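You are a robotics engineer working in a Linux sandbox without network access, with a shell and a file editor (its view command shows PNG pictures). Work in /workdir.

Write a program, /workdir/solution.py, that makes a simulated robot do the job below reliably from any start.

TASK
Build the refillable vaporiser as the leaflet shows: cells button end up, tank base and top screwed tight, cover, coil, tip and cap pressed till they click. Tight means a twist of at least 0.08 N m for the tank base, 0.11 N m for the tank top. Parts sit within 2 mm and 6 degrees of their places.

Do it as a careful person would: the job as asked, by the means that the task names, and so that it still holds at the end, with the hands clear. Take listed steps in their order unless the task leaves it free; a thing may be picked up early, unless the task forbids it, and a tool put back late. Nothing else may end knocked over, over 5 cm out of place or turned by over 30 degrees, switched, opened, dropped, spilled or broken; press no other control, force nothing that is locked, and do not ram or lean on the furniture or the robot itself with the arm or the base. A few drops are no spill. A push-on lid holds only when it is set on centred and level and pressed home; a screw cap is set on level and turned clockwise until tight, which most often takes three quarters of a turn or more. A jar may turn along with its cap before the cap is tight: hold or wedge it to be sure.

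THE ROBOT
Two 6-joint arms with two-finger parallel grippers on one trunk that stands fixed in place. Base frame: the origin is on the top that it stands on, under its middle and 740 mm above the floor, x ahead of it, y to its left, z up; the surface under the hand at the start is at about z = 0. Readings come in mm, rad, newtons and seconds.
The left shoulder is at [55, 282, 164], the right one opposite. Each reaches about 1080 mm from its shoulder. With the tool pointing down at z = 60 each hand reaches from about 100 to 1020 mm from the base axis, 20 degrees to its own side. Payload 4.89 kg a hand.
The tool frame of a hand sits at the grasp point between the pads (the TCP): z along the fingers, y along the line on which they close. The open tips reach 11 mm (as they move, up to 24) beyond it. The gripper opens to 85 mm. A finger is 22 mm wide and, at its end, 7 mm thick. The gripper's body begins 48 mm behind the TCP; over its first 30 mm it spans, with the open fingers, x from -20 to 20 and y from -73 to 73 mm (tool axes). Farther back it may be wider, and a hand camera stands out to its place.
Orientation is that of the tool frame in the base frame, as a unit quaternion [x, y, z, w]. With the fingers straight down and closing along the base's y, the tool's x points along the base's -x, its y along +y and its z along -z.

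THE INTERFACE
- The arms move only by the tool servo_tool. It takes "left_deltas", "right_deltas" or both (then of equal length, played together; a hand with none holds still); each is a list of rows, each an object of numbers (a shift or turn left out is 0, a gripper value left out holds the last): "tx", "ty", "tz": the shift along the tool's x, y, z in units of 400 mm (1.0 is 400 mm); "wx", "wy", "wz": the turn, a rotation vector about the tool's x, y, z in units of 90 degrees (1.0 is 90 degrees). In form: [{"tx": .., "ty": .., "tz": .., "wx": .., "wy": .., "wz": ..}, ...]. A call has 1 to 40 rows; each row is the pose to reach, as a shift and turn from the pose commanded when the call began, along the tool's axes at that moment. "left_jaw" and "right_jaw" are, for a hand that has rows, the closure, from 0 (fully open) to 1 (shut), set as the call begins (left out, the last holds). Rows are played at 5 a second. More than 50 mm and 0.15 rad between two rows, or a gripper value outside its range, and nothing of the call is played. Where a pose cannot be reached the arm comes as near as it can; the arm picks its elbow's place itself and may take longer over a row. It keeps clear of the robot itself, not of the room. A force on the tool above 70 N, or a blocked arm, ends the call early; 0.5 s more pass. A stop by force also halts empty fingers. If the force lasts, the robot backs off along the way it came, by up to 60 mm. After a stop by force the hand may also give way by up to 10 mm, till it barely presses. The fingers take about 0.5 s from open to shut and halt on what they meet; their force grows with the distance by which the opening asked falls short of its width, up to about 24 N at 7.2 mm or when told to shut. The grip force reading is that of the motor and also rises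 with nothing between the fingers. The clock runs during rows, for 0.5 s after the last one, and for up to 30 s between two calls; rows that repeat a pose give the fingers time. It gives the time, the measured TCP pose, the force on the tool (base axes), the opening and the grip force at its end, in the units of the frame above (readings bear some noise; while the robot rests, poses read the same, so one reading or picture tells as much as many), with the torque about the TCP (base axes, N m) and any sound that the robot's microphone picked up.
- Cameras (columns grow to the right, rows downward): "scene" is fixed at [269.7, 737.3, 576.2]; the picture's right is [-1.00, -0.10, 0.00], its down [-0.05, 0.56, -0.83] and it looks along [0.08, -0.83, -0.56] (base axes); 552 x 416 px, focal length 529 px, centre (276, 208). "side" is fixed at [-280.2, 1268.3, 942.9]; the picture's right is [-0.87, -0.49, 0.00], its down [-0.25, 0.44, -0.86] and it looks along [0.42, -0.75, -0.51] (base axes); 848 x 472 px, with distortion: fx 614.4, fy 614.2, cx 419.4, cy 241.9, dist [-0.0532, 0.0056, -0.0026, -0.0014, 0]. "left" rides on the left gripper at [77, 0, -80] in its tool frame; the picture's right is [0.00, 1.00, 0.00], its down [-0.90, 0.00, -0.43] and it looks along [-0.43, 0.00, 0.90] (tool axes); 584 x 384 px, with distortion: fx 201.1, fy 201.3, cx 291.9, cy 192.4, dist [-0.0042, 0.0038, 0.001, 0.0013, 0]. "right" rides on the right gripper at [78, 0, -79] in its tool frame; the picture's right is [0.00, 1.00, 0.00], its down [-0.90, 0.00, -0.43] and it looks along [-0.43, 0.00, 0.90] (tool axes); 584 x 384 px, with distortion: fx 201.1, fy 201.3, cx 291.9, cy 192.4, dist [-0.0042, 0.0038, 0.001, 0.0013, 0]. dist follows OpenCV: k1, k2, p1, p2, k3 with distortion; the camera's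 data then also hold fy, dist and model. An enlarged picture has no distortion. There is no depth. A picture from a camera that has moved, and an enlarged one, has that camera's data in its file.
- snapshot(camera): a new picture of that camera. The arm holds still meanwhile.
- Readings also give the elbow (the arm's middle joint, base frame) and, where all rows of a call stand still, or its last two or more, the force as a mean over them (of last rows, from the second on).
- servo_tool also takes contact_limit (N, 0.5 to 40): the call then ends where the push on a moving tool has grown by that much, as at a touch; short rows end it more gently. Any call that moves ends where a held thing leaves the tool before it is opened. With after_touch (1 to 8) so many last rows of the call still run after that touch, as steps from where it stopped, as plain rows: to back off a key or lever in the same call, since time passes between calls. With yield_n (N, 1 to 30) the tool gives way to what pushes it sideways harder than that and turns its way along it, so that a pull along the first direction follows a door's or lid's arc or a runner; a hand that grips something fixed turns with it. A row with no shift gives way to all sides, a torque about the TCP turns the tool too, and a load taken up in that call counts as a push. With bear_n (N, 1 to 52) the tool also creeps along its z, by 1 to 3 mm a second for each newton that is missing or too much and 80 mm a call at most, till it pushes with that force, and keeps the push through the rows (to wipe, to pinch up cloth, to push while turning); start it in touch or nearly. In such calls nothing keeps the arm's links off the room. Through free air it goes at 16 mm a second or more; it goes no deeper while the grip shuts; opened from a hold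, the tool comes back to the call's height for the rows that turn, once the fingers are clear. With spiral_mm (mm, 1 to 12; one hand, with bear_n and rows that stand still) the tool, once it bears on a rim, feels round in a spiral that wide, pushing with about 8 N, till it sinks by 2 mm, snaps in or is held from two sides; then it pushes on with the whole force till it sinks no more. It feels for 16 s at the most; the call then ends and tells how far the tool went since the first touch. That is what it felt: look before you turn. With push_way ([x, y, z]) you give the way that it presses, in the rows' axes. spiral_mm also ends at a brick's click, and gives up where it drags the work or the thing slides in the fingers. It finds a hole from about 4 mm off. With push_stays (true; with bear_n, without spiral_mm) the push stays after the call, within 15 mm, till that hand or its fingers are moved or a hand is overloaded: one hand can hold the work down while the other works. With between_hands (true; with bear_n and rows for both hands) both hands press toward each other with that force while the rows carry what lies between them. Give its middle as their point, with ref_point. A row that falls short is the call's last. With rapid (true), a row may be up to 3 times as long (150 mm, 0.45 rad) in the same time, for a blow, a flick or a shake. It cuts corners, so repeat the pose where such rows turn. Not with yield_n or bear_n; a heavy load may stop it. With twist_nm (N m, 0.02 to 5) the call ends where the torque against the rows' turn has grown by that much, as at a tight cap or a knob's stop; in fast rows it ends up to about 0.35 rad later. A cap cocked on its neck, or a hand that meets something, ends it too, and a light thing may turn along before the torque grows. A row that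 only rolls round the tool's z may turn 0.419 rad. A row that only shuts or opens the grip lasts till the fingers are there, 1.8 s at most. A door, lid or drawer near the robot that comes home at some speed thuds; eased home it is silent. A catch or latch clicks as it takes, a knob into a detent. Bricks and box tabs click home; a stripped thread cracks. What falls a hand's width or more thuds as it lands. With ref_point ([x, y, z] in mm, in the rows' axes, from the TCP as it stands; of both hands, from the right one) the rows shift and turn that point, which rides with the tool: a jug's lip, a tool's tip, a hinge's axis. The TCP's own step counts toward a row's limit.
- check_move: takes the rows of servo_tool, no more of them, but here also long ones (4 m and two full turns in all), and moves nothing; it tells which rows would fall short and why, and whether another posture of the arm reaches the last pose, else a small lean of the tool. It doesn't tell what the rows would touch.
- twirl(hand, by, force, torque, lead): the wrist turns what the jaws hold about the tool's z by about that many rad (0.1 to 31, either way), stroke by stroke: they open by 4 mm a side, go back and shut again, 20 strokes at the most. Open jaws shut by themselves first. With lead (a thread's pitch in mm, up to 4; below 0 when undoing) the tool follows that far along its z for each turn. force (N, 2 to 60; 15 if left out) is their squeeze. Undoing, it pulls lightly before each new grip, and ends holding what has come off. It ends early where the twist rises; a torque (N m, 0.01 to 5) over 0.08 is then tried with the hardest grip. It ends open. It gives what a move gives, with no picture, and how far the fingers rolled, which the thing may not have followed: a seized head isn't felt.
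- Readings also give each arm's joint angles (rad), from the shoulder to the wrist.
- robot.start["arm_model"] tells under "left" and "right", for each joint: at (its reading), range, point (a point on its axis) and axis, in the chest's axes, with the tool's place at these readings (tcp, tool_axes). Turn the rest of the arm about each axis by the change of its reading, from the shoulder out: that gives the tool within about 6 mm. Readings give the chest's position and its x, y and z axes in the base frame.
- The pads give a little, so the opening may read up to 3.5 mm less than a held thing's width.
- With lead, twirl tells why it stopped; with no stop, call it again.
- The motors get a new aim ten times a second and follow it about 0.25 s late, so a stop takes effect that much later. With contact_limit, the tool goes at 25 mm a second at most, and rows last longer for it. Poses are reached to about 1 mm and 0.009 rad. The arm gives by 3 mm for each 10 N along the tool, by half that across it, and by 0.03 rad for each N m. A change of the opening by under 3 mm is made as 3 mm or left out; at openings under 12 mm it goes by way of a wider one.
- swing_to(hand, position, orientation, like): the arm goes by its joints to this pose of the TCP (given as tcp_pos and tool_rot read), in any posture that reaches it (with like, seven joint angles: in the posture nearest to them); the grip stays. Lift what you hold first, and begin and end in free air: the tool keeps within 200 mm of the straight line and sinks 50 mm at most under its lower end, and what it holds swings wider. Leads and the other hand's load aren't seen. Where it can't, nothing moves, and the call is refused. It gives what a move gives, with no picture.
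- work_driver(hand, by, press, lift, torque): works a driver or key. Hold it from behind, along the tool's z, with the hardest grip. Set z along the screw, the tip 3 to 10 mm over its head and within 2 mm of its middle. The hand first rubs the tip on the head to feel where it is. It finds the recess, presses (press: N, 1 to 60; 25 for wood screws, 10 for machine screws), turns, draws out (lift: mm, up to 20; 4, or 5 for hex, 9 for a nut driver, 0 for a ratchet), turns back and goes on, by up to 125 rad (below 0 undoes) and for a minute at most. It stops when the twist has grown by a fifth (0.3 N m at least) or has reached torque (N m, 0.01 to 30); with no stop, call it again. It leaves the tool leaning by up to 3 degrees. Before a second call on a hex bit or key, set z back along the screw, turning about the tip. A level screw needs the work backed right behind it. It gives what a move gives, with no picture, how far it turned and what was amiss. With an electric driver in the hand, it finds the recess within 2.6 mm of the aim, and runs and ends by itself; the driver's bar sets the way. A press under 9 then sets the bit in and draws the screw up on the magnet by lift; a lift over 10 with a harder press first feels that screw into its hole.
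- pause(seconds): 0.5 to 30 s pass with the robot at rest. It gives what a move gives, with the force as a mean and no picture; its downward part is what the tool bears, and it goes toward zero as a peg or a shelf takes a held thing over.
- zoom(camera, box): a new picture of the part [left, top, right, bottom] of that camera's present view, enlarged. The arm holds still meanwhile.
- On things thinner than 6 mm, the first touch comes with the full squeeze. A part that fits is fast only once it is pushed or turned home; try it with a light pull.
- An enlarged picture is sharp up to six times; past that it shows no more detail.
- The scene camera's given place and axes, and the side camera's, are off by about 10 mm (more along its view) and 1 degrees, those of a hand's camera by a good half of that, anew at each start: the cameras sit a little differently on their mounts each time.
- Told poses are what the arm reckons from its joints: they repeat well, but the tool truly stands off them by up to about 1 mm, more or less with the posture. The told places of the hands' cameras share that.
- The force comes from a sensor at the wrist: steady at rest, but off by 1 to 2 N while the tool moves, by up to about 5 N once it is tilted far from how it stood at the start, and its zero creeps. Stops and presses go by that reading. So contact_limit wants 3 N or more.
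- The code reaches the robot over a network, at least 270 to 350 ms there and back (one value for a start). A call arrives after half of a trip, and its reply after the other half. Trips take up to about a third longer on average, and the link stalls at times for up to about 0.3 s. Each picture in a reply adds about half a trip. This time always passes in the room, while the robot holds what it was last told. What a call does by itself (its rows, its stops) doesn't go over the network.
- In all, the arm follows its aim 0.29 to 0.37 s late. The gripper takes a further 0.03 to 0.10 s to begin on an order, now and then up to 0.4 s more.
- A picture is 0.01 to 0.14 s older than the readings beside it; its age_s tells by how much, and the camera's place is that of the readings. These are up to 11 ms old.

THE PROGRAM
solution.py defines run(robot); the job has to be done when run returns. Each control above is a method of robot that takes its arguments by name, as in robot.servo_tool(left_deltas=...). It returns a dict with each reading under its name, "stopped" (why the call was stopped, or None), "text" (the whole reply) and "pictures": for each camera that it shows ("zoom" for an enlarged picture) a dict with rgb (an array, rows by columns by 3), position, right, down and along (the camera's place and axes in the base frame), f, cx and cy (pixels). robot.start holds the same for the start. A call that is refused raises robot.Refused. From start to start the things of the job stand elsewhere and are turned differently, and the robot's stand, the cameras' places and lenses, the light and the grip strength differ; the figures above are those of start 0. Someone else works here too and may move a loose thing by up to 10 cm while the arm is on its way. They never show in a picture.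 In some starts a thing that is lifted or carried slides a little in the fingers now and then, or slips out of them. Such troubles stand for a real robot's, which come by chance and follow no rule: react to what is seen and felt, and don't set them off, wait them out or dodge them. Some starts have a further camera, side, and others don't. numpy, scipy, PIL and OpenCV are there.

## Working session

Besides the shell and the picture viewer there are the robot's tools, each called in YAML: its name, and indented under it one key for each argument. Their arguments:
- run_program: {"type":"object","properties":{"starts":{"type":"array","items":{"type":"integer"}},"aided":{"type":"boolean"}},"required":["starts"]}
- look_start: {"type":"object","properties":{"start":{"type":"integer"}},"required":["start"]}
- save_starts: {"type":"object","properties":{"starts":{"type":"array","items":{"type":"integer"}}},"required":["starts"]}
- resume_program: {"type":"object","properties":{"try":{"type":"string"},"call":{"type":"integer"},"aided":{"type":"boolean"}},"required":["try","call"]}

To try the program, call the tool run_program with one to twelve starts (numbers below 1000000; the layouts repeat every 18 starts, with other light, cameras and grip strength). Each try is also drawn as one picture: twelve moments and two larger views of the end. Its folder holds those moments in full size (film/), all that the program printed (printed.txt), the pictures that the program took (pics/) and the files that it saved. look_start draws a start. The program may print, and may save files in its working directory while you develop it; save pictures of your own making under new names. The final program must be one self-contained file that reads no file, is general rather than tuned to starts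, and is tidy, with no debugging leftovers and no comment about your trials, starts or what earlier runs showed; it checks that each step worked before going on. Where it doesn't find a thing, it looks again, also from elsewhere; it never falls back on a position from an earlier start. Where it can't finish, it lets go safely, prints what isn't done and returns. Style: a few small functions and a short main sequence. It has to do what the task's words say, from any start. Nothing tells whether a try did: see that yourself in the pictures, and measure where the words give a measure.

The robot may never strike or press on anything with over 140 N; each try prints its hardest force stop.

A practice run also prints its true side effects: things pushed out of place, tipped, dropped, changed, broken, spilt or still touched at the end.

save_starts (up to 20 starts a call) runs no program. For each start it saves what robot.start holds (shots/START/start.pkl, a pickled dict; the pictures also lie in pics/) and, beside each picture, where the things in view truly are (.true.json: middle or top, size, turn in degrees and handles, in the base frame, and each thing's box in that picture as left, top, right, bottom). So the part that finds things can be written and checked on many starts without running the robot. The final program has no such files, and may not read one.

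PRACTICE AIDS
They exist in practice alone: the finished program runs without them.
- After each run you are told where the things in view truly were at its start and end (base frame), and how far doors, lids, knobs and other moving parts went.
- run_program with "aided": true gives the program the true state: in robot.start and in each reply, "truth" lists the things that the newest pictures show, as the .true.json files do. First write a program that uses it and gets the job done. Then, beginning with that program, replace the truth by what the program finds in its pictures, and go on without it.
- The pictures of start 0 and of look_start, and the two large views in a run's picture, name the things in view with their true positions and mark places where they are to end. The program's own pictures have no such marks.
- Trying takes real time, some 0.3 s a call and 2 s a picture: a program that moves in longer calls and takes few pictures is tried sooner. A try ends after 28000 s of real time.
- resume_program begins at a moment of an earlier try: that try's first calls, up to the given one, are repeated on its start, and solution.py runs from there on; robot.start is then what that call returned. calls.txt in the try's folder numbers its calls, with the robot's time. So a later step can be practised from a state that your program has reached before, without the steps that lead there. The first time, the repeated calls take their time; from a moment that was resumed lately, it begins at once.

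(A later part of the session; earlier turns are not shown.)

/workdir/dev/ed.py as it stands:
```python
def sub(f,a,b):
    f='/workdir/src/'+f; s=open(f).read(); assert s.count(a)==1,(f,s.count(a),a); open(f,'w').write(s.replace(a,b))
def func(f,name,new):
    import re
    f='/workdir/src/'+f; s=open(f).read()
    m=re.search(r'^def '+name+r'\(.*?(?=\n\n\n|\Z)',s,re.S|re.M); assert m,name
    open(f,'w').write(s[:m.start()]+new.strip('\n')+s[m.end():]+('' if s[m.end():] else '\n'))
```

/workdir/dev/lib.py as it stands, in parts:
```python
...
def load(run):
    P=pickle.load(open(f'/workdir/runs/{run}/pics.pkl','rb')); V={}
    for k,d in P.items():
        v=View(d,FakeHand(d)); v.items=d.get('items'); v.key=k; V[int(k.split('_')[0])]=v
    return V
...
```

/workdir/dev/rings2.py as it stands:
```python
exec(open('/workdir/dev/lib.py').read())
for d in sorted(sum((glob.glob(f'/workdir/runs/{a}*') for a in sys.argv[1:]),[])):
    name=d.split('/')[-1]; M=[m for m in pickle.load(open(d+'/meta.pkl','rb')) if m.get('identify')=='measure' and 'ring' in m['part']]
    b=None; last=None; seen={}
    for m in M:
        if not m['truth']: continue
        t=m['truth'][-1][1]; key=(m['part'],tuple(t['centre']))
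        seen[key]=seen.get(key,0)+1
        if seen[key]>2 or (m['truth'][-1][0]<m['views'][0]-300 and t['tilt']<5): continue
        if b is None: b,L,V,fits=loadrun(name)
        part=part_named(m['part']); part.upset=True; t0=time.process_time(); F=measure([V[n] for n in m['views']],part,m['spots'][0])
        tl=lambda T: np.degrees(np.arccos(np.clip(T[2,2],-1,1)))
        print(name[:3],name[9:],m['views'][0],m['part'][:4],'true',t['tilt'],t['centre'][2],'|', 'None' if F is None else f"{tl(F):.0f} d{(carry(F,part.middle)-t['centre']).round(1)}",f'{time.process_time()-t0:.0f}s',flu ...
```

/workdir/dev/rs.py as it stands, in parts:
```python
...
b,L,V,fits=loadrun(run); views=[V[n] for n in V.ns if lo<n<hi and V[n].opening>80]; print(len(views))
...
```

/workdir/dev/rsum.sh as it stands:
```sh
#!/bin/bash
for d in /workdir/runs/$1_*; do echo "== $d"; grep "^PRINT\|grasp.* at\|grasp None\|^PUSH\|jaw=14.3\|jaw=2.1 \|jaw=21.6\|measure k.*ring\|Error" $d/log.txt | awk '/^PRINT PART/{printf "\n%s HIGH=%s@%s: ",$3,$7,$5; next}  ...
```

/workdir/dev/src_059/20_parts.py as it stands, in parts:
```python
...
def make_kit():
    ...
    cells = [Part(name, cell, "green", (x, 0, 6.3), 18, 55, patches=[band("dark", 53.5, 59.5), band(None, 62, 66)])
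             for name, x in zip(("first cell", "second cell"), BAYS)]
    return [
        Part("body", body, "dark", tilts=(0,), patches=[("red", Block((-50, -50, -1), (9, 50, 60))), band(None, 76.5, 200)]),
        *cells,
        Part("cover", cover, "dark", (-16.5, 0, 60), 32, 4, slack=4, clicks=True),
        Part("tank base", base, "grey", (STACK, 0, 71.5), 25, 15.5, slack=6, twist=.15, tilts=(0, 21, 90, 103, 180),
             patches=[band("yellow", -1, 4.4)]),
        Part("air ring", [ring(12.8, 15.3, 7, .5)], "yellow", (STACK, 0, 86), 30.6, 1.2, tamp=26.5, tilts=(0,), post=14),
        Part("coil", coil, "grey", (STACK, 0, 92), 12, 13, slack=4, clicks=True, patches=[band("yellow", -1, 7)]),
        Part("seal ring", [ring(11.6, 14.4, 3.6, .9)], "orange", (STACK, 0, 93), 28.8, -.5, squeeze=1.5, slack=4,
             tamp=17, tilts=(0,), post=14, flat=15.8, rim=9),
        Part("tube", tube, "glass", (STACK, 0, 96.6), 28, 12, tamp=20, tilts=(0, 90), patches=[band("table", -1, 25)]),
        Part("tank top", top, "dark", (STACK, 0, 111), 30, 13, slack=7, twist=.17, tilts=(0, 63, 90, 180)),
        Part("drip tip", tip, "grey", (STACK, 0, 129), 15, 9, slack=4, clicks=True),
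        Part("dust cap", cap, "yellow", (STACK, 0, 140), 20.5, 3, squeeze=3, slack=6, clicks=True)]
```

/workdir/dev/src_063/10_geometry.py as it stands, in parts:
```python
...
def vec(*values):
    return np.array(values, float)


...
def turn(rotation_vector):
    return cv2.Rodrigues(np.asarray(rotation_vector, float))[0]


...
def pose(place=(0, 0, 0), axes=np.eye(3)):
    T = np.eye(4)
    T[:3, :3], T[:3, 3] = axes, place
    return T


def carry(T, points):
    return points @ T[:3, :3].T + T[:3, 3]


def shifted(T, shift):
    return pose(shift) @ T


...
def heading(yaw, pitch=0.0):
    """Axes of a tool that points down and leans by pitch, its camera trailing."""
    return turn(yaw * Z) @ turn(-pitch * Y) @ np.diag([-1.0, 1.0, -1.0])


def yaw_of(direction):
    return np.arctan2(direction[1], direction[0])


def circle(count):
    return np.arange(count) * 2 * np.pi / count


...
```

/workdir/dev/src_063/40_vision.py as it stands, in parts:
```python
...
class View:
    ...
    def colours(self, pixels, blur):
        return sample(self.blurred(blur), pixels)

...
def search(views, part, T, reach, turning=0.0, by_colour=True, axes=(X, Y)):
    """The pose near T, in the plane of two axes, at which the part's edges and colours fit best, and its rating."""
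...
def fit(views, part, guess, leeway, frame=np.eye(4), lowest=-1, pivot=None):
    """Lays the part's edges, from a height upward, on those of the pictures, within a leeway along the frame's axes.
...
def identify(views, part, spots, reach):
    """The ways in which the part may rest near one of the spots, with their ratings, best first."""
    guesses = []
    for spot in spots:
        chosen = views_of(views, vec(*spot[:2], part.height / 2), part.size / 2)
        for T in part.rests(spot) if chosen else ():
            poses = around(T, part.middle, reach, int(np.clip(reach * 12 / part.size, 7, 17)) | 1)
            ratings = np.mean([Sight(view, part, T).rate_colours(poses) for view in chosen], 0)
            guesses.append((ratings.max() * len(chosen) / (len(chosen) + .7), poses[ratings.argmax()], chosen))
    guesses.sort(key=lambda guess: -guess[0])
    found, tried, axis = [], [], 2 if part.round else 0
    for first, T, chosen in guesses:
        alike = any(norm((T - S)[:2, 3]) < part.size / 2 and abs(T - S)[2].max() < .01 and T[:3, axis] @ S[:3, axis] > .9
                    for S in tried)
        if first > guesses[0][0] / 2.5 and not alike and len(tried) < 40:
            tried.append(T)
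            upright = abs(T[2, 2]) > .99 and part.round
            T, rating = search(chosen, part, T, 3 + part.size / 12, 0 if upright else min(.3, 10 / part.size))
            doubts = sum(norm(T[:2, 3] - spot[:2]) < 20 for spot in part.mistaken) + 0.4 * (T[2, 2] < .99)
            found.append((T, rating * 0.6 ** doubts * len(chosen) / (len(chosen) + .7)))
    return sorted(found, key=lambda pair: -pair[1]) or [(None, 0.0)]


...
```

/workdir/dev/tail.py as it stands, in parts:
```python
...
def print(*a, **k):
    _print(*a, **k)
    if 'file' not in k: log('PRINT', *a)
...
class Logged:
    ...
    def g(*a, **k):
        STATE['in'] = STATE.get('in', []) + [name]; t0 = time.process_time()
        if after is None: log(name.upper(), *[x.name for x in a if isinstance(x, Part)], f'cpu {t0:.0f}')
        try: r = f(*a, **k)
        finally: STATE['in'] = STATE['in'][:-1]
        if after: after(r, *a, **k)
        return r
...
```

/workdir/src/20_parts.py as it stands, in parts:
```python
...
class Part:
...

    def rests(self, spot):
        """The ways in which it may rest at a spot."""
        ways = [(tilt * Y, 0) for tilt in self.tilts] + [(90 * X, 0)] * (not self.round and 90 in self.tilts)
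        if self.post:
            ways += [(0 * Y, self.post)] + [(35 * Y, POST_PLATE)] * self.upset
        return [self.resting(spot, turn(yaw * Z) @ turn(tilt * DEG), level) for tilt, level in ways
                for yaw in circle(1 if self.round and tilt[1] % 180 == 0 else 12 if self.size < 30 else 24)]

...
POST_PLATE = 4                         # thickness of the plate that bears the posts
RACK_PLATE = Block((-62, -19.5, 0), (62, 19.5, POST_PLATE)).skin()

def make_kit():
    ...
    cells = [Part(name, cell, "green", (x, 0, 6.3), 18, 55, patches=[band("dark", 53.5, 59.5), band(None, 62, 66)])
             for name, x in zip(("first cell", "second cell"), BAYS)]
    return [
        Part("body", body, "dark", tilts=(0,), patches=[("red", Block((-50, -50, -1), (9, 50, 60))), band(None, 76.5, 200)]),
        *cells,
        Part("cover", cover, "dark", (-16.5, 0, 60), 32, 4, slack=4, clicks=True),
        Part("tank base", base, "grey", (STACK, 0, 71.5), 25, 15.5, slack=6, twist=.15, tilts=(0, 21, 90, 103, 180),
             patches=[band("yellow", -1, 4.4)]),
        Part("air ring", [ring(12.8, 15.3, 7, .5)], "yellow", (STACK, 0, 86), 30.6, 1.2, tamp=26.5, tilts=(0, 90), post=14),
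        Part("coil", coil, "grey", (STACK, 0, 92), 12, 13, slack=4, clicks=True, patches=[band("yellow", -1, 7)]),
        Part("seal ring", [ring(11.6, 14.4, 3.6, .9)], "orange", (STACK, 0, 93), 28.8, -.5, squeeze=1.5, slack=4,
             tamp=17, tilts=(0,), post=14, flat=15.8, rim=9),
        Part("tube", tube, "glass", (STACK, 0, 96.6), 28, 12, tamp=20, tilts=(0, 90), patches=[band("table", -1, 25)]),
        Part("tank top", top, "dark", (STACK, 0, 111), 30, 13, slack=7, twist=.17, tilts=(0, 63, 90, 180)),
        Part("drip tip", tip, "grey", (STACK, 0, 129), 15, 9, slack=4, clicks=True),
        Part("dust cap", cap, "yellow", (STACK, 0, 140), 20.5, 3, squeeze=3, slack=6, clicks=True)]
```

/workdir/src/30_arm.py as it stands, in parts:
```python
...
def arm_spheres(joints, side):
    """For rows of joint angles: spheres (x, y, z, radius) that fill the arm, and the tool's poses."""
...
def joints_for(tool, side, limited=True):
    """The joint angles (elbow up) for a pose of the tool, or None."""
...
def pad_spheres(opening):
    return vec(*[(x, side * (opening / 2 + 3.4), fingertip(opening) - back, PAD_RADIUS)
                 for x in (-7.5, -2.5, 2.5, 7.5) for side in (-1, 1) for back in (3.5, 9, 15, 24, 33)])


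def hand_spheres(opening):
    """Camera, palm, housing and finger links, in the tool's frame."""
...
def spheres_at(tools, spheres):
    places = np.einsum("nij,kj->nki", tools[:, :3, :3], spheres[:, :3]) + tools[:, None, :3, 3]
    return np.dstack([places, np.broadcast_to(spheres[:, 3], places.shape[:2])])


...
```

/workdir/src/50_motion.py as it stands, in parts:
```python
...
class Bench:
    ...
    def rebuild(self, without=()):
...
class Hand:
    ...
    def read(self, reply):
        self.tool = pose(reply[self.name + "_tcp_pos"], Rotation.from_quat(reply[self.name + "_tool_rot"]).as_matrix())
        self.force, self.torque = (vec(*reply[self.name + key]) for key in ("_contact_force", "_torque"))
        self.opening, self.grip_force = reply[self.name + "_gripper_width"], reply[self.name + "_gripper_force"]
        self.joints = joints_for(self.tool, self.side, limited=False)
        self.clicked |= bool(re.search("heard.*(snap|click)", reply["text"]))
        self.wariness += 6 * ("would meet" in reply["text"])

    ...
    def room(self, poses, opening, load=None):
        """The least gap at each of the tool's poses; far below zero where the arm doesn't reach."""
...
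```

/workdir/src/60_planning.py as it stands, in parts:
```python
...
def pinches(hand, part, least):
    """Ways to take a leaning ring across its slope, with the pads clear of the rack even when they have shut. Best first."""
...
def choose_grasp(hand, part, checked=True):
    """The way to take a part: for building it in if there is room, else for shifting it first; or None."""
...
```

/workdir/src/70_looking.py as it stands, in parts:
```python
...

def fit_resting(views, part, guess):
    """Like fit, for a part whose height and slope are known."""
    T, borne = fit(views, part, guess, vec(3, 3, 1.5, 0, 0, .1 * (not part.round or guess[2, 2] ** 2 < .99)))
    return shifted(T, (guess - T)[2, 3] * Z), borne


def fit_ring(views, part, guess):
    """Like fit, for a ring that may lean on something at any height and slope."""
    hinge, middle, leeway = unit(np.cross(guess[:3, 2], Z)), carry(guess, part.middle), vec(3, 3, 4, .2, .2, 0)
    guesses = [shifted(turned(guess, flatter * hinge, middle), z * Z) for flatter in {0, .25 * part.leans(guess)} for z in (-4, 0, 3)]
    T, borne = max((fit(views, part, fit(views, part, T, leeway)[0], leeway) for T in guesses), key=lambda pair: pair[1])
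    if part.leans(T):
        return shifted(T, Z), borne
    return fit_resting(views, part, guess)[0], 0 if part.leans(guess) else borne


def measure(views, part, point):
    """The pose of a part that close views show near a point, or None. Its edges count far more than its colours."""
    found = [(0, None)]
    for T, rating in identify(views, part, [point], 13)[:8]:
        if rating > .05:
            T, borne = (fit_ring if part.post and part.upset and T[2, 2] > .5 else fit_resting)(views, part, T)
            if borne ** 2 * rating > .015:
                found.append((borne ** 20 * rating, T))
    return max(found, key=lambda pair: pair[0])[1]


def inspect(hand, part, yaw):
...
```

run_program:
  starts: [146,147,148,149]
  aided: true

```text
start 146: the program ran to its end; ended at 268 s after 137 calls; force stops 0; side effects: none; picture: runs/067_start146/film.png
truly, at the start (base frame, mm): vaporiser body middle [256.0, 112.0, 38.0], turned -58.0 degrees; battery cell middle [272.0, 200.0, 33.0], turned 115.0 degrees; battery cell middle [408.0, 95.0, 33.0], turned -95.0 degrees; air ring middle [334.0, -79.0, 17.0], turned -90.0 degrees; seal ring middle [334.0, -131.0, 16.0], turned -90.0 degrees; tank tube middle [470.0, 67.0, 13.0], turned -39.0 degrees; cell cover middle [447.0, -12.0, 8.0], turned 94.0 degrees; tank base middle [352.0, -220.0, 15.0], turned -71.0 degrees; heating coil middle [300.0, 27.0, 6.0], turned -60.0 degrees; tank top middle [574.0, -209.0, 12.0], turned -86.0 degrees; drip tip middle [364.0, 141.0, 8.0], turned -123.0 degrees; dust cap middle [274.0, -237.0, 7.0], turned 28.0 degrees; leaflet middle [614.0, 41.0, 133.0], turned -89.0 degrees; dosing plunger middle [384.0, 406.0, 63.0], turned -90.0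 degrees; dosing plunger middle [384.0, 450.0, 63.0], turned -90.0 degrees; dosing plunger middle [384.0, 494.0, 63.0], turned -90.0 degrees
truly, at the end (base frame, mm): vaporiser body middle [256.0, 112.0, 38.0], turned -58.0 degrees; battery cell middle [272.0, 200.0, 33.0], turned 115.0 degrees; battery cell middle [408.0, 95.0, 33.0], turned -95.0 degrees; air ring middle [334.0, -79.0, 17.0], turned -90.0 degrees; seal ring middle [348.0, -130.0, 12.0], turned -85.0 degrees; tank tube middle [470.0, 67.0, 13.0], turned -39.0 degrees; cell cover middle [447.0, -12.0, 8.0], turned 94.0 degrees; tank base middle [352.0, -220.0, 15.0], turned -71.0 degrees; tank top middle [574.0, -209.0, 12.0], turned -86.0 degrees; drip tip middle [364.0, 141.0, 8.0], turned -123.0 degrees; dust cap middle [274.0, -237.0, 7.0], turned 28.0 degrees; leaflet middle [614.0, 41.0, 133.0], turned -89.0 degrees

start 147: the program ran to its end; ended at 755 s after 374 calls; force stops 0; side effects: none; picture: runs/067_start147/film.png
truly, at the start (base frame, mm): vaporiser body middle [365.0, -15.0, 38.0], turned -148.0 degrees; battery cell middle [468.0, 135.0, 33.0], turned 92.0 degrees; battery cell middle [371.0, -109.0, 33.0], turned 137.0 degrees; air ring middle [334.0, -179.0, 17.0], turned -90.0 degrees; seal ring middle [334.0, -231.0, 16.0], turned -90.0 degrees; tank tube middle [323.0, -371.0, 13.0], turned -66.0 degrees; cell cover middle [289.0, 217.0, 8.0], turned -134.0 degrees; tank base middle [304.0, 138.0, 15.0], turned -164.0 degrees; heating coil middle [166.0, -203.0, 6.0], turned 15.0 degrees; tank top middle [479.0, 81.0, 12.0], turned 163.0 degrees; drip tip middle [234.0, -217.0, 8.0], turned 50.0 degrees; dust cap middle [285.0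, -34.0, 7.0], turned 38.0 degrees; leaflet middle [618.0, 29.0, 133.0], turned -92.0 degrees; dosing plunger middle [384.0, 306.0, 63.0], turned -90.0 degrees; dosing plunger middle [384.0, 350.0, 63.0], turned -90.0 degrees; dosing plunger middle [384.0, 394.0, 63.0], turned -90.0 degrees
truly, at the end (base frame, mm): vaporiser body middle [365.0, -15.0, 38.0], turned -148.0 degrees; battery cell middle [468.0, 135.0, 33.0], turned 92.0 degrees; battery cell middle [371.0, -109.0, 33.0], turned 137.0 degrees; air ring middle [220.0, 60.0, 3.0], turned -82.0 degrees; seal ring middle [500.0, 301.0, 2.0], turned 35.0 degrees; tank tube middle [323.0, -371.0, 13.0], turned -66.0 degrees; cell cover middle [289.0, 217.0, 8.0], turned -134.0 degrees; tank base middle [304.0, 138.0, 15.0], turned -164.0 degrees; heating coil middle [166.0, -203.0, 6.0], turned 15.0 degrees; tank top middle [479.0, 81.0, 12.0], turned 163.0 degrees; drip tip middle [234.0, -217.0, 8.0], turned 50.0 degrees; dust cap middle [285.0, -34.0, 7.0], turned 38.0 degrees; dosing plunger middle [384.0, 306.0, 63.0], turned -90.0 degrees; dosing plunger middle [384.0, 350.0, 63.0], turned -90.0 degrees; dosing plunger middle [384.0, 394.0, 63.0], turned -90.0 degrees; thumb nut middle [294.0, 315.0, 9.0], turned -90.0 degrees

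start 148: the program ran to its end; ended at 903 s after 419 calls; force stops 0; side effects: none; picture: runs/067_start148/film.png
truly, at the start (base frame, mm): vaporiser body middle [351.0, 21.0, 38.0], turned 108.0 degrees; battery cell middle [252.0, 211.0, 33.0], turned 112.0 degrees; battery cell middle [278.0, 0.0, 33.0], turned -154.0 degrees; air ring middle [284.0, -129.0, 17.0], turned -90.0 degrees; seal ring middle [284.0, -181.0, 16.0], turned -90.0 degrees; tank tube middle [172.0, 215.0, 13.0], turned -78.0 degrees; cell cover middle [157.0, -4.0, 8.0], turned -89.0 degrees; tank base middle [183.0, -168.0, 15.0], turned 97.0 degrees; heating coil middle [314.0, -259.0, 6.0], turned 74.0 degrees; tank top middle [224.0, -110.0, 12.0], turned -159.0 degrees; drip tip middle [232.0, -275.0, 8.0], turned -100.0 degrees; dust cap middle [310.0, -72.0, 7.0], turned -146.0 degrees; leaflet middle [549.0, 43.0, 133.0], turned -89.0 degrees; dosing plunger middle [334.0, 356.0, 63.0], turned -90.0 degrees; dosing plunger middle [334.0, 400.0, 63.0], turned -90.0 degrees
truly, at the end (base frame, mm):

start 149: the program ran to its end; ended at 297 s after 145 calls; force stops 0; side effects: none; picture: runs/067_start149/film.png
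truly, at the start (base frame, mm): vaporiser body middle [162.0, 196.0, 38.0], turned 148.0 degrees; battery cell middle [353.0, 190.0, 33.0], turned -129.0 degrees; battery cell middle [180.0, 22.0, 33.0], turned -130.0 degrees; air ring middle [234.0, -179.0, 17.0], turned -90.0 degrees; seal ring middle [234.0, -231.0, 16.0], turned -90.0 degrees; tank tube middle [256.0, -43.0, 13.0], turned 100.0 degrees; cell cover middle [320.0, -1.0, 8.0], turned -95.0 degrees; tank base middle [260.0, -310.0, 15.0], turned 129.0 degrees; heating coil middle [140.0, -28.0, 6.0], turned 118.0 degrees; tank top middle [74.0, -55.0, 12.0], turned -170.0 degrees; drip tip middle [310.0, -88.0, 8.0], turned -151.0 degrees; dust cap middle [134.0, -241.0, 7.0], turned -64.0 degrees; leaflet middle [530.0, -51.0, 133.0], turned -89.0 degrees; leaflet middle [508.0, 565.0, 133.0], turned -90.0 degrees; dosing plunger middle [284.0, 306.0, 63.0], turned -90.0 degrees; dosing plunger middle [284.0, 350.0, 63.0], turned -90.0 degrees
truly, at the end (base frame, mm): vaporiser body middle [162.0, 196.0, 38.0], turned 148.0 degrees; battery cell middle [353.0, 190.0, 33.0], turned -129.0 degrees; battery cell middle [180.0, 22.0, 33.0], turned -130.0 degrees; air ring middle [234.0, -179.0, 17.0], turned -90.0 degrees; seal ring middle [284.0, -219.0, 14.0], turned -93.0 degrees; tank tube middle [256.0, -43.0, 13.0], turned 100.0 degrees; cell cover middle [320.0, -1.0, 8.0], turned -95.0 degrees; tank base middle [260.0, -310.0, 15.0], turned 129.0 degrees; heating coil middle [140.0, -28.0, 6.0], turned 118.0 degrees; tank top middle [74.0, -55.0, 12.0], turned -170.0 degrees; drip tip middle [310.0, -88.0, 8.0], turned -151.0 degrees; dust cap middle [134.0, -241.0, 7.0], turned -64.0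 degrees; leaflet middle [530.0, -51.0, 133.0], turned -89.0 degrees
```

```bash
cd /workdir; sed -i 's/\^PUSH\\|/^PUSH\\|push plan None\\|/; s/\/^PUSH\/{printf "PUSH "; next}/\/^PUSH\/{printf "PUSH "; next} \/push plan None\/{printf "nopush "; next}/' dev/rsum.sh; dev/rsum.sh 067
```

```text
== /workdir/runs/067_start146

seal HIGH=True@63: m0 m0 => True 1 | [t25 z16.0 o3.9] 
seal HIGH=True@86: [t25 z16.0 o3.9] m33 PUSH [t47 z12.0 o13.9] mNone !the seal ring is not where! [t47 z12.0 o13.9] mNone !the seal ring is not where! [t47 z12.0 o13.9] mNone !the seal ring is not where! [t47 z12.0 o13.9] mNone !the seal ring is not where! [t47 z12.0 o13.9] mNone !the seal ring is not where! [t47 z12.0 o13.9] mNone !the seal ring is not where! => False 7 | 
== /workdir/runs/067_start147

seal HIGH=True@63: m0 m0 => True 1 | [t36 z10.0 o22.7] 
seal HIGH=True@86: [t36 z10.0 o22.7] m32 (w15.1/2.5 Fz0.6) [t0 z2.0 o311.1] m0 (w15.7/3.7 Fz3.3) => True 2 | [t39 z14.0 o5.2] 
seal HIGH=False@128: [t39 z14.0 o5.2] m37 PUSH [t31 z13.0 o17.2] m19 (w14.4/5.3 Fz2.9) [t0 z2.0 o361.8] m0 (w15.1/4.0 Fz4.5) => True 3 | [t31 z13.0 o18.1] 
air HIGH=False@182: m0 m0 (w30.4/30.7 Fz0.1) => True 1 | 
seal HIGH=True@205: [t31 z13.0 o18.1] m32 (w15.1/2.6 Fz1.2) [t0 z2.0 o216.0] m0 (w15.7/3.7 Fz3.3) => True 2 | [t180 z2.0 o40.0] 
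seal HIGH=True@246: [t180 z2.0 o40.0] m0 (w15.1/2.9 Fz2.6) => True 1 | [t136 z11.0 o15.6] 
seal HIGH=False@267: [t136 z11.0 o15.6] m0 !the seal ring has moved! [t136 z11.0 o15.6] m37 (w15.7/3.1 Fz1.2) [t180 z2.0 o155.9] m0 (w15.1/3.2 Fz4.9) => True 3 | [t142 z14.0 o7.9] 
seal HIGH=False@319: [t142 z14.0 o7.9] m32 PUSH [t150 z13.0 o19.9] m31 (w15.1/2.7 Fz1.5) [t180 z2.0 o520.9] m0 (w15.7/3.7 Fz3.8) => True 3 | 
== /workdir/runs/067_start148

seal HIGH=False@63: m0 m0 => True 1 | [t38 z15.0 o5.4] 
seal HIGH=False@86: [t38 z15.0 o5.4] m37 PUSH [t43 z11.0 o16.4] m38 (w15.3/2.5 Fz1.9) [t0 z2.0 o312.1] m0 (w15.3/3.5 Fz2.6) => True 3 | [t37 z14.0 o6.3] 
seal HIGH=True@141: [t37 z14.0 o6.3] m36 PUSH [t41 z11.0 o17.7] m35 (w13.9/5.9 Fz0.9) [t0 z2.0 o481.8] m0 (w13.9/5.7 Fz3.5) => True 3 | [t37 z14.0 o7.0] 
air HIGH=True@196: m0 m0 (w30.3/38.3 Fz0.9) => True 1 | 
seal HIGH=False@219: [t37 z14.0 o7.0] m37 PUSH [t31 z13.0 o18.8] m24 (w15.6/2.2 Fz3.4) [t0 z2.0 o207.9] m0 (w14.3/0.1 Fz3.5) !the fingers missed the sea! [t0 z2.0 o206.3] m0 (w15.3/2.6 Fz3.2) => True 4 | [t39 z14.0 o5.8] 
seal HIGH=True@289: [t39 z14.0 o5.8] m39 PUSH [t41 z11.0 o18.6] m37 (w15.3/3.0 Fz1.1) [t0 z2.0 o167.9] m0 (w15.0/3.3 Fz3.1) => True 3 | [t37 z14.0 o6.3] 
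seal HIGH=False@343: [t37 z14.0 o6.3] m34 PUSH [t39 z11.0 o20.0] m39 (w13.9/5.7 Fz1.1) [t0 z2.0 o503.4] m0 (w15.0/3.7 Fz3.8) => True 3 | [t180 z2.0 o44.1] 
seal HIGH=False@399: [t180 z2.0 o44.1] m0 (w13.9/5.4 Fz3.7) => True 1 | 
== /workdir/runs/067_start149

seal HIGH=True@63: m0 m0 => True 1 | [t38 z14.0 o5.5] 
seal HIGH=False@86: [t38 z14.0 o5.5] m39 PUSH [t43 z11.0 o17.1] m38 PUSH [t75 z14.0 o51.4] mNone !the seal ring is not where! [t75 z14.0 o51.4] mNone !the seal ring is not where! [t75 z14.0 o51.4] mNone !the seal ring is not where! [t75 z14.0 o51.4] mNone !the seal ring is not where! [t75 z14.0 o51.4] mNone !the seal ring is not where! => False 7 | 
```

```bash
cd /workdir; grep -A6 "STATE seal ring tilt 47" runs/067_start146/log.txt | grep "identify\|measure" | head -3 | cut -c1-600; grep -A28 "STATE seal ring tilt 43" runs/067_start149/log.txt | grep -v "fit k\|search\|INSPECT" | cut -c1-200 | sed 's/\( [0-9]*:0\.[0-9]*\)\{9,\}//' | head -24; ls runs/067_start146 | grep inspect_seal | head -8 | tr '\n' ' '; ls runs/067_start149 | grep inspect_seal | head -10 | tr '\n' ' '
```

```text
  identify seal ring 0.09 [ 345.  -128.9   11.7] yaw -16.6 z[0.55, -0.164, 0.819] (vs truth@105 [-2.   0.8  1.2] tilt 47 yaw -85.0)
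  measure k[10, 11] seal ring 36:0.35 36:0.35 36:0.33 36:0.32 37:0.28 38:0.30 24:0.29 25:0.32 25:0.29 26:0.31 24:0.24 27:0.25 35:0.28 35:0.29 35:0.30 35:0.31 36:0.28 37:0.29 22:0.27 24:0.29 24:0.28 26:0.29 24:0.27 27:0.28 6:0.29 8:0.30 1:0.28 2:0.27 2:0.27 3:0.28 0:0.28 37:0.23 39:0.26 35:0.26 35:0.26 36:0.25 36:0.26 23:0.21 23:0.24 23:0.24 24:0.23 24:0.24 26:0.24 None 
  identify seal ring 0.06 [ 345.2 -129.9   11.7] yaw -8.3 z[0.568, -0.082, 0.819] (vs truth@111 [-1.8  0.   1.2] tilt 47 yaw -85.0)
PRINT STATE seal ring tilt 43 z 11.0 off 17.1
  grasp building=True pitch -0>0 w 28.8 at [ 250.  -225.    32.5] yaw 60
   #102 t204 l16 jaw=45 p 247.7 -152.1 146.3 F -0.1 0.8 0.7 Tz 0.02 w 45.1 0.2 
   #104 t207 l9 jaw=45 p 247.5 -255.6 120 F 0.3 0.1 0.8 Tz 0.03 w 45.1 0.2 
  identify seal ring 0.14 [ 248.9 -227.1   11.7] yaw 22.1 z[0.531, 0.216, 0.819] (vs truth@105 [-0.1 -1.8  2.2] tilt 43 yaw -87.0)
  measure k[10, 11] seal ring 26
  grasp None
   #106 check_move every row is in reach
  push plan (array([ 224.5, -232.5,   48.5]), array([ 0.,  0., -1.]), array([-0.97, -0.25,  0.  ]), array([14.5,  3.7,  0. ]))
PUSH seal ring cpu 86
   #107 t218 l13 jaw=9 p 224 -232.4 68.6 F 0.6 0.8 0.5 Tz 0.05 w 8.9 0.0 
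   #108 t219 l4 contact=4 p 224.4 -232.5 52.2 F 0.4 0.4 0.8 Tz 0.03 w 8.9 0.0 
   #109 t222 l9 contact=3 p 224.3 -232.3 41.3 F 0 1 1.7 Tz 0.05 w 8.9 0.5 stopped in row 9 changed by as much as was asked
   #110 t224 l2  p 224.2 -232.5 42.8 F 0.3 0.6 -0.1 Tz 0.05 w 8.9 0.2 
   #111 t225 l5 contact=8 p 239 -228.4 42.8 F 0.2 0.5 0 Tz 0.03 w 8.9 0.0 
   #112 t227 l2  p 237.9 -228.6 42.8 F 0.2 0.7 0.1 Tz 0.02 w 8.9 0.1 
   #113 t228 l4  p 237.6 -228.5 62.4 F 0 0.6 -0.3 Tz 0.03 w 8.9 0.0 
   #114 t231 l7  p 237.5 -228.5 150.2 F 0.5 1 0 Tz 0.0 w 8.9 0.0 
PRINT STATE seal ring tilt 75 z 14.0 off 51.4
  grasp building=False pitch 35>35 w 28.8 at [ 278.8 -219.    37.1] yaw 0
   #116 t237 l13 jaw=45 p 354.9 -235.8 149 F 0.6 0.4 -0.5 Tz 0.05 w 44.9 0.1 
   #118 t241 l12 jaw=45 p 254.8 -208.6 123.2 F 0.1 0.6 0.4 Tz 0.03 w 44.9 0.1 
  identify seal ring 0.09 [ 291.  -221.1    0. ] yaw 0.0 z[0.0, 0.0, 1.0] (vs truth@119 [  7.   -2.1 -12.2] tilt 75 yaw -93.0)
  measure k[12, 13] seal ring 3:0
k000_inspect_seal_ring_65.jpg k001_inspect_seal_ring_67.jpg k002_inspect_seal_ring_69.jpg k003_inspect_seal_ring_71.jpg k008_inspect_seal_ring_89.jpg k009_inspect_seal_ring_91.jpg k010_inspect_seal_ring_103.jpg k011_inspect_seal_ring_105.jpg k000_inspect_seal_ring_65.jpg k001_inspect_seal_ring_67.jpg k002_inspect_seal_ring_69.jpg k003_inspect_seal_ring_71.jpg k008_inspect_seal_ring_89.jpg k009_inspect_seal_ring_91.jpg k010_inspect_seal_ring_103.jpg k011_inspect_seal_ring_105.jpg k012_inspect_seal_ring_117.jpg k013_inspect_seal_ring_119.jpg 
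```

```bash
cd /workdir; grep "measure k.10, 11" runs/067_start149/log.txt | sed 's/\( [0-9]*:0\.[0-9]*\)\{9,\}//'; python - <<'E'
import sys; sys.path.insert(0,'dev')
from ed import *
func('70_looking.py','fit_resting','')
func('70_looking.py','fit_ring','')
func('70_looking.py','measure','''def measure(views, part, point):
    """The pose of a part that close views show near a point, or None. Its edges count far more than its colours."""
    found = [(0, None)]
    for T, rating in identify(views, part, [point], 13)[:10]:
        if rating > .05:
            free_turn = .1 * (not part.round or T[2, 2] ** 2 < .99)
            fitted, borne = fit(views, part, T, vec(3, 3, 1.5, 0, 0, free_turn))
            if borne ** 2 * rating > .015:
                found.append((borne ** 20 * rating, shifted(fitted, (T - fitted)[2, 3] * Z)))
    return max(found, key=lambda pair: pair[0])[1]
''')
import re
s=re.sub(r'\n{4,}','\n\n\n',open('src/70_looking.py').read()); open('src/70_looking.py','w').write(s)
sub('20_parts.py','''    def rests(self, spot):
        """The ways in which it may rest at a spot."""''','''    def rests(self, spot, finely):
        """The ways in which it may rest at a spot."""''')
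sub('20_parts.py','ways += [(0 * Y, self.post)] + [(35 * Y, POST_PLATE)] * self.upset','ways += [(0 * Y, self.post)] + [(tilt * Y, level) for tilt, level in LEANINGS[:None if finely else 3]] * self.upset')
sub('20_parts.py','''RACK_PLATE = ''','''LEANINGS = ((37, 4), (60, 0), (90, 0), (22, 9), (22, 4), (30, 4), (30, 0), (38, 0), (46, 0), (75, 0))
RACK_PLATE = ''')
sub('20_parts.py','''LEANINGS = (''','''# A ring that has fallen may lean at these tilts, with its lowest point at these levels.
LEANINGS = (''')
sub('20_parts.py','tamp=26.5, tilts=(0, 90), post=14','tamp=26.5, tilts=(0,), post=14')
sub('40_vision.py','part.rests(spot)','part.rests(spot, len(spots) == 1)')
E
grep -n "\.rests(" src/*.py dev/tail.py; sed -i 's/if seen\[key\]>2/if seen[key]>1/' dev/rings2.py
(timeout 570 python dev/rings2.py 063_start14 065 > /tmp/r1.txt 2>&1 &) ; timeout 570 python dev/rings2.py 063_start15 063_start160 060_start13 066 067 > /tmp/r2.txt 2>&1; sleep 5; cat /tmp/r1.txt /tmp/r2.txt > /tmp/r.txt; wc -l /tmp/r.txt; cat > /tmp/bad.py <<'E'
import re,sys
for l in open('/tmp/r.txt'):
    m=re.search(r'true (\d+) [\d.]+ \| (\d+) d\[(.*)\]',l)
    if not m: print(l,end=''); continue
    t=int(m[1]); t=min(t,180-t); d=[float(x) for x in m[3].split()]
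    if abs(t-int(m[2]))>6 or max(map(abs,d))>1.8: print(l,end='')
E
python /tmp/bad.py
```

```text
  measure k[10, 11] seal ring [ 248.8 -226.2    8.2] yaw 26.6 z[0.602, 0.155, 0.783] (vs truth@105 [-0.1 -1.  -1.3] tilt 43 yaw -87.0)
src/40_vision.py:235:        for T in part.rests(spot, len(spots) == 1) if chosen else ():
src/40_vision.py:268:    T = min(part.rests(x[6:]), key=lambda T: abs(carry(T, part.middle)[2] - x[8]))
155 /tmp/r.txt
063 147 125 air  true 2 17.0 | 22 d[-0.7 -1.3 -4.2] 3s
063 147 765 air  true 27 14.0 | 30 d[-0.8 -1.3 -3.6] 3s
065 146 113 seal true 27 16.0 | 30 d[ 0.3 -0.6 -3.7] 3s
065 146 310 air  true 10 6.0 | 0 d[-0.4  0.8 -2.5] 3s
065 147 112 seal true 37 14.0 | 30 d[ 0.3 -1.  -1.7] 3s
065 147 260 air  true 170 6.0 | 0 d[-0.1 -0.7 -2.5] 3s
065 147 323 air  true 152 10.0 | 22 d[-0.3 -1.4  2.8] 3s
065 147 344 air  true 152 10.0 | 0 d[ 1.   2.4 -6.5] 3s
065 147 385 air  true 145 12.0 | 0 d[-3.5 -4.3 -8.5] 3s
065 148 178 seal true 29 15.0 | 37 d[-1.1  1.2 -1.4] 3s
060 137 431 air  true 90 15.0 | None 3s
063 154 575 seal true 137 11.0 | 0 d[69.1 97.8 -9.2] 3s
063 156 618 air  true 9 6.0 | 0 d[-1.  -0.2 -2.5] 3s
066 146 89 seal true 35 15.0 | 30 d[-0.4  0.2 -2.7] 3s
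066 147 106 seal true 9 4.0 | 0 d[-1.2 -0.9 -2.2] 3s
066 147 133 seal true 9 4.0 | 0 d[-0.4 -0.1 -2.2] 3s
066 148 167 seal true 90 14.0 | None 0s
066 149 134 seal true 168 5.0 | 0 d[-0.1 -1.3 -3.2] 3s
067 147 145 seal true 31 13.0 | 30 d[-0.8 -0.6 -4.7] 3s
067 147 209 seal true 31 13.0 | 30 d[-0.  -1.1 -4.7] 3s
067 147 337 seal true 150 13.0 | 30 d[-1.1 -0.6 -4.7] 3s
067 148 90 seal true 38 15.0 | 38 d[-0.5  0.9 -5.3] 3s
```

```bash
cd /workdir; python - <<'E'
import sys; sys.path.insert(0,'dev')
from ed import *
sub('20_parts.py','def rests(self, spot, finely):','def rests(self, spot, finely=False):')
func('70_looking.py','measure','''def refine(views, part, guess):
    """Fits a part that rests about so. A ring that has fallen may lean at any height and slope."""
    if part.post and part.upset:
        T, borne = fit(views, part, fit(views, part, guess, SLOPE_LEEWAY)[0], SLOPE_LEEWAY)
        return shifted(T, Z) if guess[2, 2] < .99 else shifted(guess, (T - guess)[:3] @ (*part.middle, 1) * (1, 1, 0)), borne
    T, borne = fit(views, part, guess, vec(3, 3, 1.5, 0, 0, .1 * (not part.round or guess[2, 2] ** 2 < .99)))
    return shifted(T, (guess - T)[2, 3] * Z), borne


def measure(views, part, point):
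    """The pose of a part that close views show near a point, or None. Its edges count far more than its colours."""
    found = [(0, None)]
    for guess, rating in identify(views, part, [point], 13)[:10]:
        if rating > .05:
            T, borne = refine(views, part, guess)
            if borne ** 2 * rating > .015:
                found.append((borne ** 20 * rating, T))
    return max(found, key=lambda pair: pair[0])[1]
''')
sub('70_looking.py','''        T, borne = fit(views, part, fit(views, part, guess, SLOPE_LEEWAY)[0], SLOPE_LEEWAY)
        return shifted(T, Z) if guess[2, 2] < .99 else shifted(guess, (T - guess)[:3] @ (*part.middle, 1) * (1, 1, 0)), borne
''','''        leeway = vec(3, 3, 4, .2, .2, 0)
        T, borne = fit(views, part, fit(views, part, guess, leeway)[0], leeway)
        if T[2, 2] < .975:
            return shifted(T, Z), borne
        return pose((*carry(T, part.middle)[:2], part.post * (T[2, 3] > part.post / 2))), borne
''')
E
(timeout 570 python dev/rings2.py 063_start14 065 > /tmp/r1.txt 2>&1 &) ; timeout 570 python dev/rings2.py 063_start15 063_start160 060_start13 066 067 > /tmp/r2.txt 2>&1; sleep 15; cat /tmp/r1.txt /tmp/r2.txt > /tmp/r.txt; wc -l /tmp/r.txt; python /tmp/bad.py
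```

```text
155 /tmp/r.txt
063 147 514 air  true 31 15.0 | 31 d[-0.3 -0.9 -1.9] 3s
065 146 310 air  true 10 6.0 | 0 d[-0.5  0.9 -2.5] 4s
065 147 145 seal true 24 16.0 | 34 d[-0.8 -0.6 -0.4] 4s
065 147 260 air  true 170 6.0 | 0 d[-0.2 -0.7 -2.5] 4s
065 147 281 air  true 146 15.0 | 33 d[-1.3 -1.4 -2.7] 4s
065 147 344 air  true 152 10.0 | 0 d[ 1.1  2.4 -6.5] 4s
065 147 385 air  true 145 12.0 | 0 d[-3.6 -4.3 -8.5] 4s
065 148 178 seal true 29 15.0 | 35 d[-2.1  2.5 -3.4] 4s
060 137 431 air  true 90 15.0 | None 4s
063 154 575 seal true 137 11.0 | 0 d[69.1 97.8 -9.2] 4s
063 156 618 air  true 9 6.0 | 0 d[-1.  -0.  -2.5] 4s
066 147 106 seal true 9 4.0 | 0 d[-1.2 -0.9 -2.2] 4s
066 147 133 seal true 9 4.0 | 0 d[-0.4 -0.1 -2.2] 4s
066 148 167 seal true 90 14.0 | None 0s
066 149 134 seal true 168 5.0 | 0 d[-0.1 -1.3 -3.2] 4s
067 146 89 seal true 25 16.0 | 33 d[-0.2  0.3 -0.9] 4s
067 147 145 seal true 31 13.0 | 29 d[-0.9 -0.7 -2.7] 4s
067 147 337 seal true 150 13.0 | 29 d[-1.1 -0.6 -2.9] 4s
```

```bash
cd /workdir; cat dev/rs.py; python - <<'E'
exec(open('/workdir/dev/lib.py').read())
M=[m for m in pickle.load(open('/workdir/runs/060_start137/meta.pkl','rb')) if m.get('identify')=='measure' and 'air' in m['part']]
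for m in M: print(m['views'],m['spots'],m['truth'][-1][1]['centre'])
E
```

```text
# offline replay of a survey: python3 dev/rs.py RUN FROM TO BUILT [part to plan for]
exec(open('/workdir/dev/lib.py').read())
run,lo,hi,upto=sys.argv[1],*map(int,sys.argv[2:5])
b,L,V,fits=loadrun(run); views=[V[n] for n in V.ns if lo<n<hi and V[n].opening>80]; print(len(views))
b.parts=[built(upto)]+make_kit()[1+upto:]; L.tuned=True; L.opening=85
survey=lambda hand: views
_id=identify
def identify(v,p,s,r):
    out=_id(v,p,s,r); print(' ',p.name,[(round(float(x),2),carry(T,p.middle).round().tolist(),round(np.degrees(np.arccos(np.clip(T[2,2],-1,1))))) for T,x in out[:2] if T is not None]); return out
t=time.process_time(); find_parts(L); print('cpu',time.process_time()-t)
Hand.may_go=lambda *a: True
L.tool=L.aim=pose((300,0,250),heading(0)); L.joints=joints_for(L.tool,1)
for name in sys.argv[5:]:
    p=next(p for p in b.parts if p.name==name); t=time.process_time(); g=choose_grasp(L,p,False)
    print(name,'grasp',g and (g.for_building,g.tool[:3,3].round(),round(np.degrees(np.arcsin(-g.tool[2,0]))),round(g.pitch/DEG),g.width,round(g.gain,2),g.tight),time.process_time()-t)
    r=choose_push(L,p); print(' drag',r and (r[0][:3,3].round(1),r[0][:3,2].round(2),r[0][:3,0].round(2),r[1].round(1)),time.process_time()-t)
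[373, 375] [array([ 334.17, -178.3 ,   17.5 ])] [334.0, -179.0, 17.0]
[431, 433] [array([293.89, 386.6 ,   3.5 ])] [73.0, -123.0, 15.0]
[477, 479] [array([294.72, 317.72,   3.5 ])] [73.0, -123.0, 15.0]
[524, 526] [array([294.63, 316.86,   3.5 ])] [73.0, -123.0, 15.0]
[570, 572] [array([ 278.11, -217.15,    3.5 ])] [73.0, -123.0, 15.0]
```

```bash
cd /workdir; cat > /tmp/t.py <<'E'
import sys
sys.argv=['x','067_start149','0','62','0']
src=open('/workdir/dev/rs.py').read().replace("print(' ',p.name,","0 and print(' ',p.name,")
exec(src)
for r in b.rings: pass
b.rings=[p for p in b.parts if p.post]
for r,h in zip(b.rings,((234,-179,0),(234,-231,0))): r.home=vec(*h)
p=b.rings[1]; z=vec(.602,.155,.783); p.place=pose((248.8,-226.2,8.2),turn(yaw_of(z)*Z)@turn(np.arccos(z[2])*Y)); p.upset=True
b.rebuild([p])
for least in (4,1,-3):
    gs=pinches(L,p,least); print(least,[g.tool[:3,3].round(1) for g in gs])
for yaw in yaw_of(z)+circle(2):
    T=pose((258,-224,46),heading(yaw)); print(joints_for(T,1,False), L.room([T],41))
print(choose_grasp(L,p,False))
E
python /tmp/t.py 2>&1 | tail -8 | cut -c1-200; python dev/rs.py 060_start137 385 430 4 "air ring" 2>&1 | grep -i "air\|drag" | cut -c1-200
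```

```text
       [   0.  ,    0.  ,   -1.  ,   29.96],
       [   0.  ,    0.  ,    0.  ,    1.  ]]), width=15.8, pitch=0, gain=0, for_building=False, tight=True, hold=array([[-0.78, -0.  , -0.62,  7.12],
       [ 0.  ,  1.  ,  0.  ,  0.  ],
       [ 0.62,  0.  , -0.78, 21.76],
       [ 0.  ,  0.  ,  0.  ,  1.  ]]), bias=None, landing=array([[ -0.38,  -0.92,   0.  , 462.3 ],
       [ -0.92,   0.38,  -0.  , 225.54],
       [ -0.  ,   0.  ,  -1.  ,  30.16],
       [  0.  ,   0.  ,   0.  ,   1.  ]]))
  air ring [(0.23, [71.0, -123.0, 15.0], 90), (0.2, [72.0, -122.0, 15.0], 90)]
air ring grasp (False, array([  77., -125.,   33.]), 20, 20, np.float64(7.0), 0.0, False) 0.9614428690000025
 drag (array([  77.2, -105.6,   31. ]), array([ 0.,  0., -1.]), array([0.33, 0.94, 0.  ]), array([-16.6, -47.2,   0. ])) 1.4625612389999958
```

```bash
cd /workdir; sed -i 's/^print(choose_grasp.*//' /tmp/t.py; cat >> /tmp/t.py <<'E'
for yaw in yaw_of(z)+circle(2):
    for h in (0,15,35):
        T=pose((257,-224,30+h),heading(yaw)); j=joints_for(T,1,False); arm,tools=arm_spheres(j,1); hs=spheres_at(tools,hand_spheres(41))[0]; ps=spheres_at(tools,pad_spheres(41))[0]
        f=lambda S:(lambda d:(int(d.argmin()),round(d.min(),1),b.tree.data[b.tree.query(S[d.argmin(),:3])[1]].round()))(b.tree.query(S[:,:3])[0]-S[:,3])
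        print(round(yaw,2),h,L.room([T],41),'hand',f(hs),'pads',f(ps),'arm',f(arm[0,4:]))
E
python /tmp/t.py 2>&1 | tail -11 | cut -c1-200
```

```text
4 []
1 []
-3 [array([ 255.7, -224.4,   30. ])]
[1.07 0.6  1.59 2.19 1.57 1.32] [-7.66]
[ 1.07  0.6   1.59  2.19  1.57 -1.82] [-18.47]
0.25 0 [-10.39] hand (22, np.float64(-10.4), array([ 308., -220.,  120.])) pads (36, np.float64(5.9), array([ 242., -193.,   17.])) arm (26, np.float64(10.0), array([ 312., -216.,  180.]))
0.25 15 [-6.57] hand (22, np.float64(-6.6), array([ 312., -216.,  140.])) pads (35, np.float64(7.3), array([ 242., -193.,   20.])) arm (26, np.float64(13.8), array([ 312., -216.,  180.]))
0.25 35 [-6.57] hand (22, np.float64(-6.6), array([ 312., -216.,  160.])) pads (35, np.float64(23.1), array([ 242., -193.,   21.])) arm (26, np.float64(23.7), array([ 312., -216.,  180.]))
3.39 0 [-19.45] hand (0, np.float64(-19.5), array([ 324., -204.,  120.])) pads (1, np.float64(5.9), array([ 242., -193.,   17.])) arm (26, np.float64(10.0), array([ 312., -216.,  180.]))
3.39 15 [-19.27] hand (0, np.float64(-19.3), array([ 324., -204.,  140.])) pads (0, np.float64(7.3), array([ 242., -193.,   20.])) arm (26, np.float64(13.8), array([ 312., -216.,  180.]))
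3.39 35 [-19.27] hand (0, np.float64(-19.3), array([ 324., -204.,  160.])) pads (0, np.float64(23.1), array([ 242., -193.,   21.])) arm (26, np.float64(23.7), array([ 312., -216.,  180.]))
```

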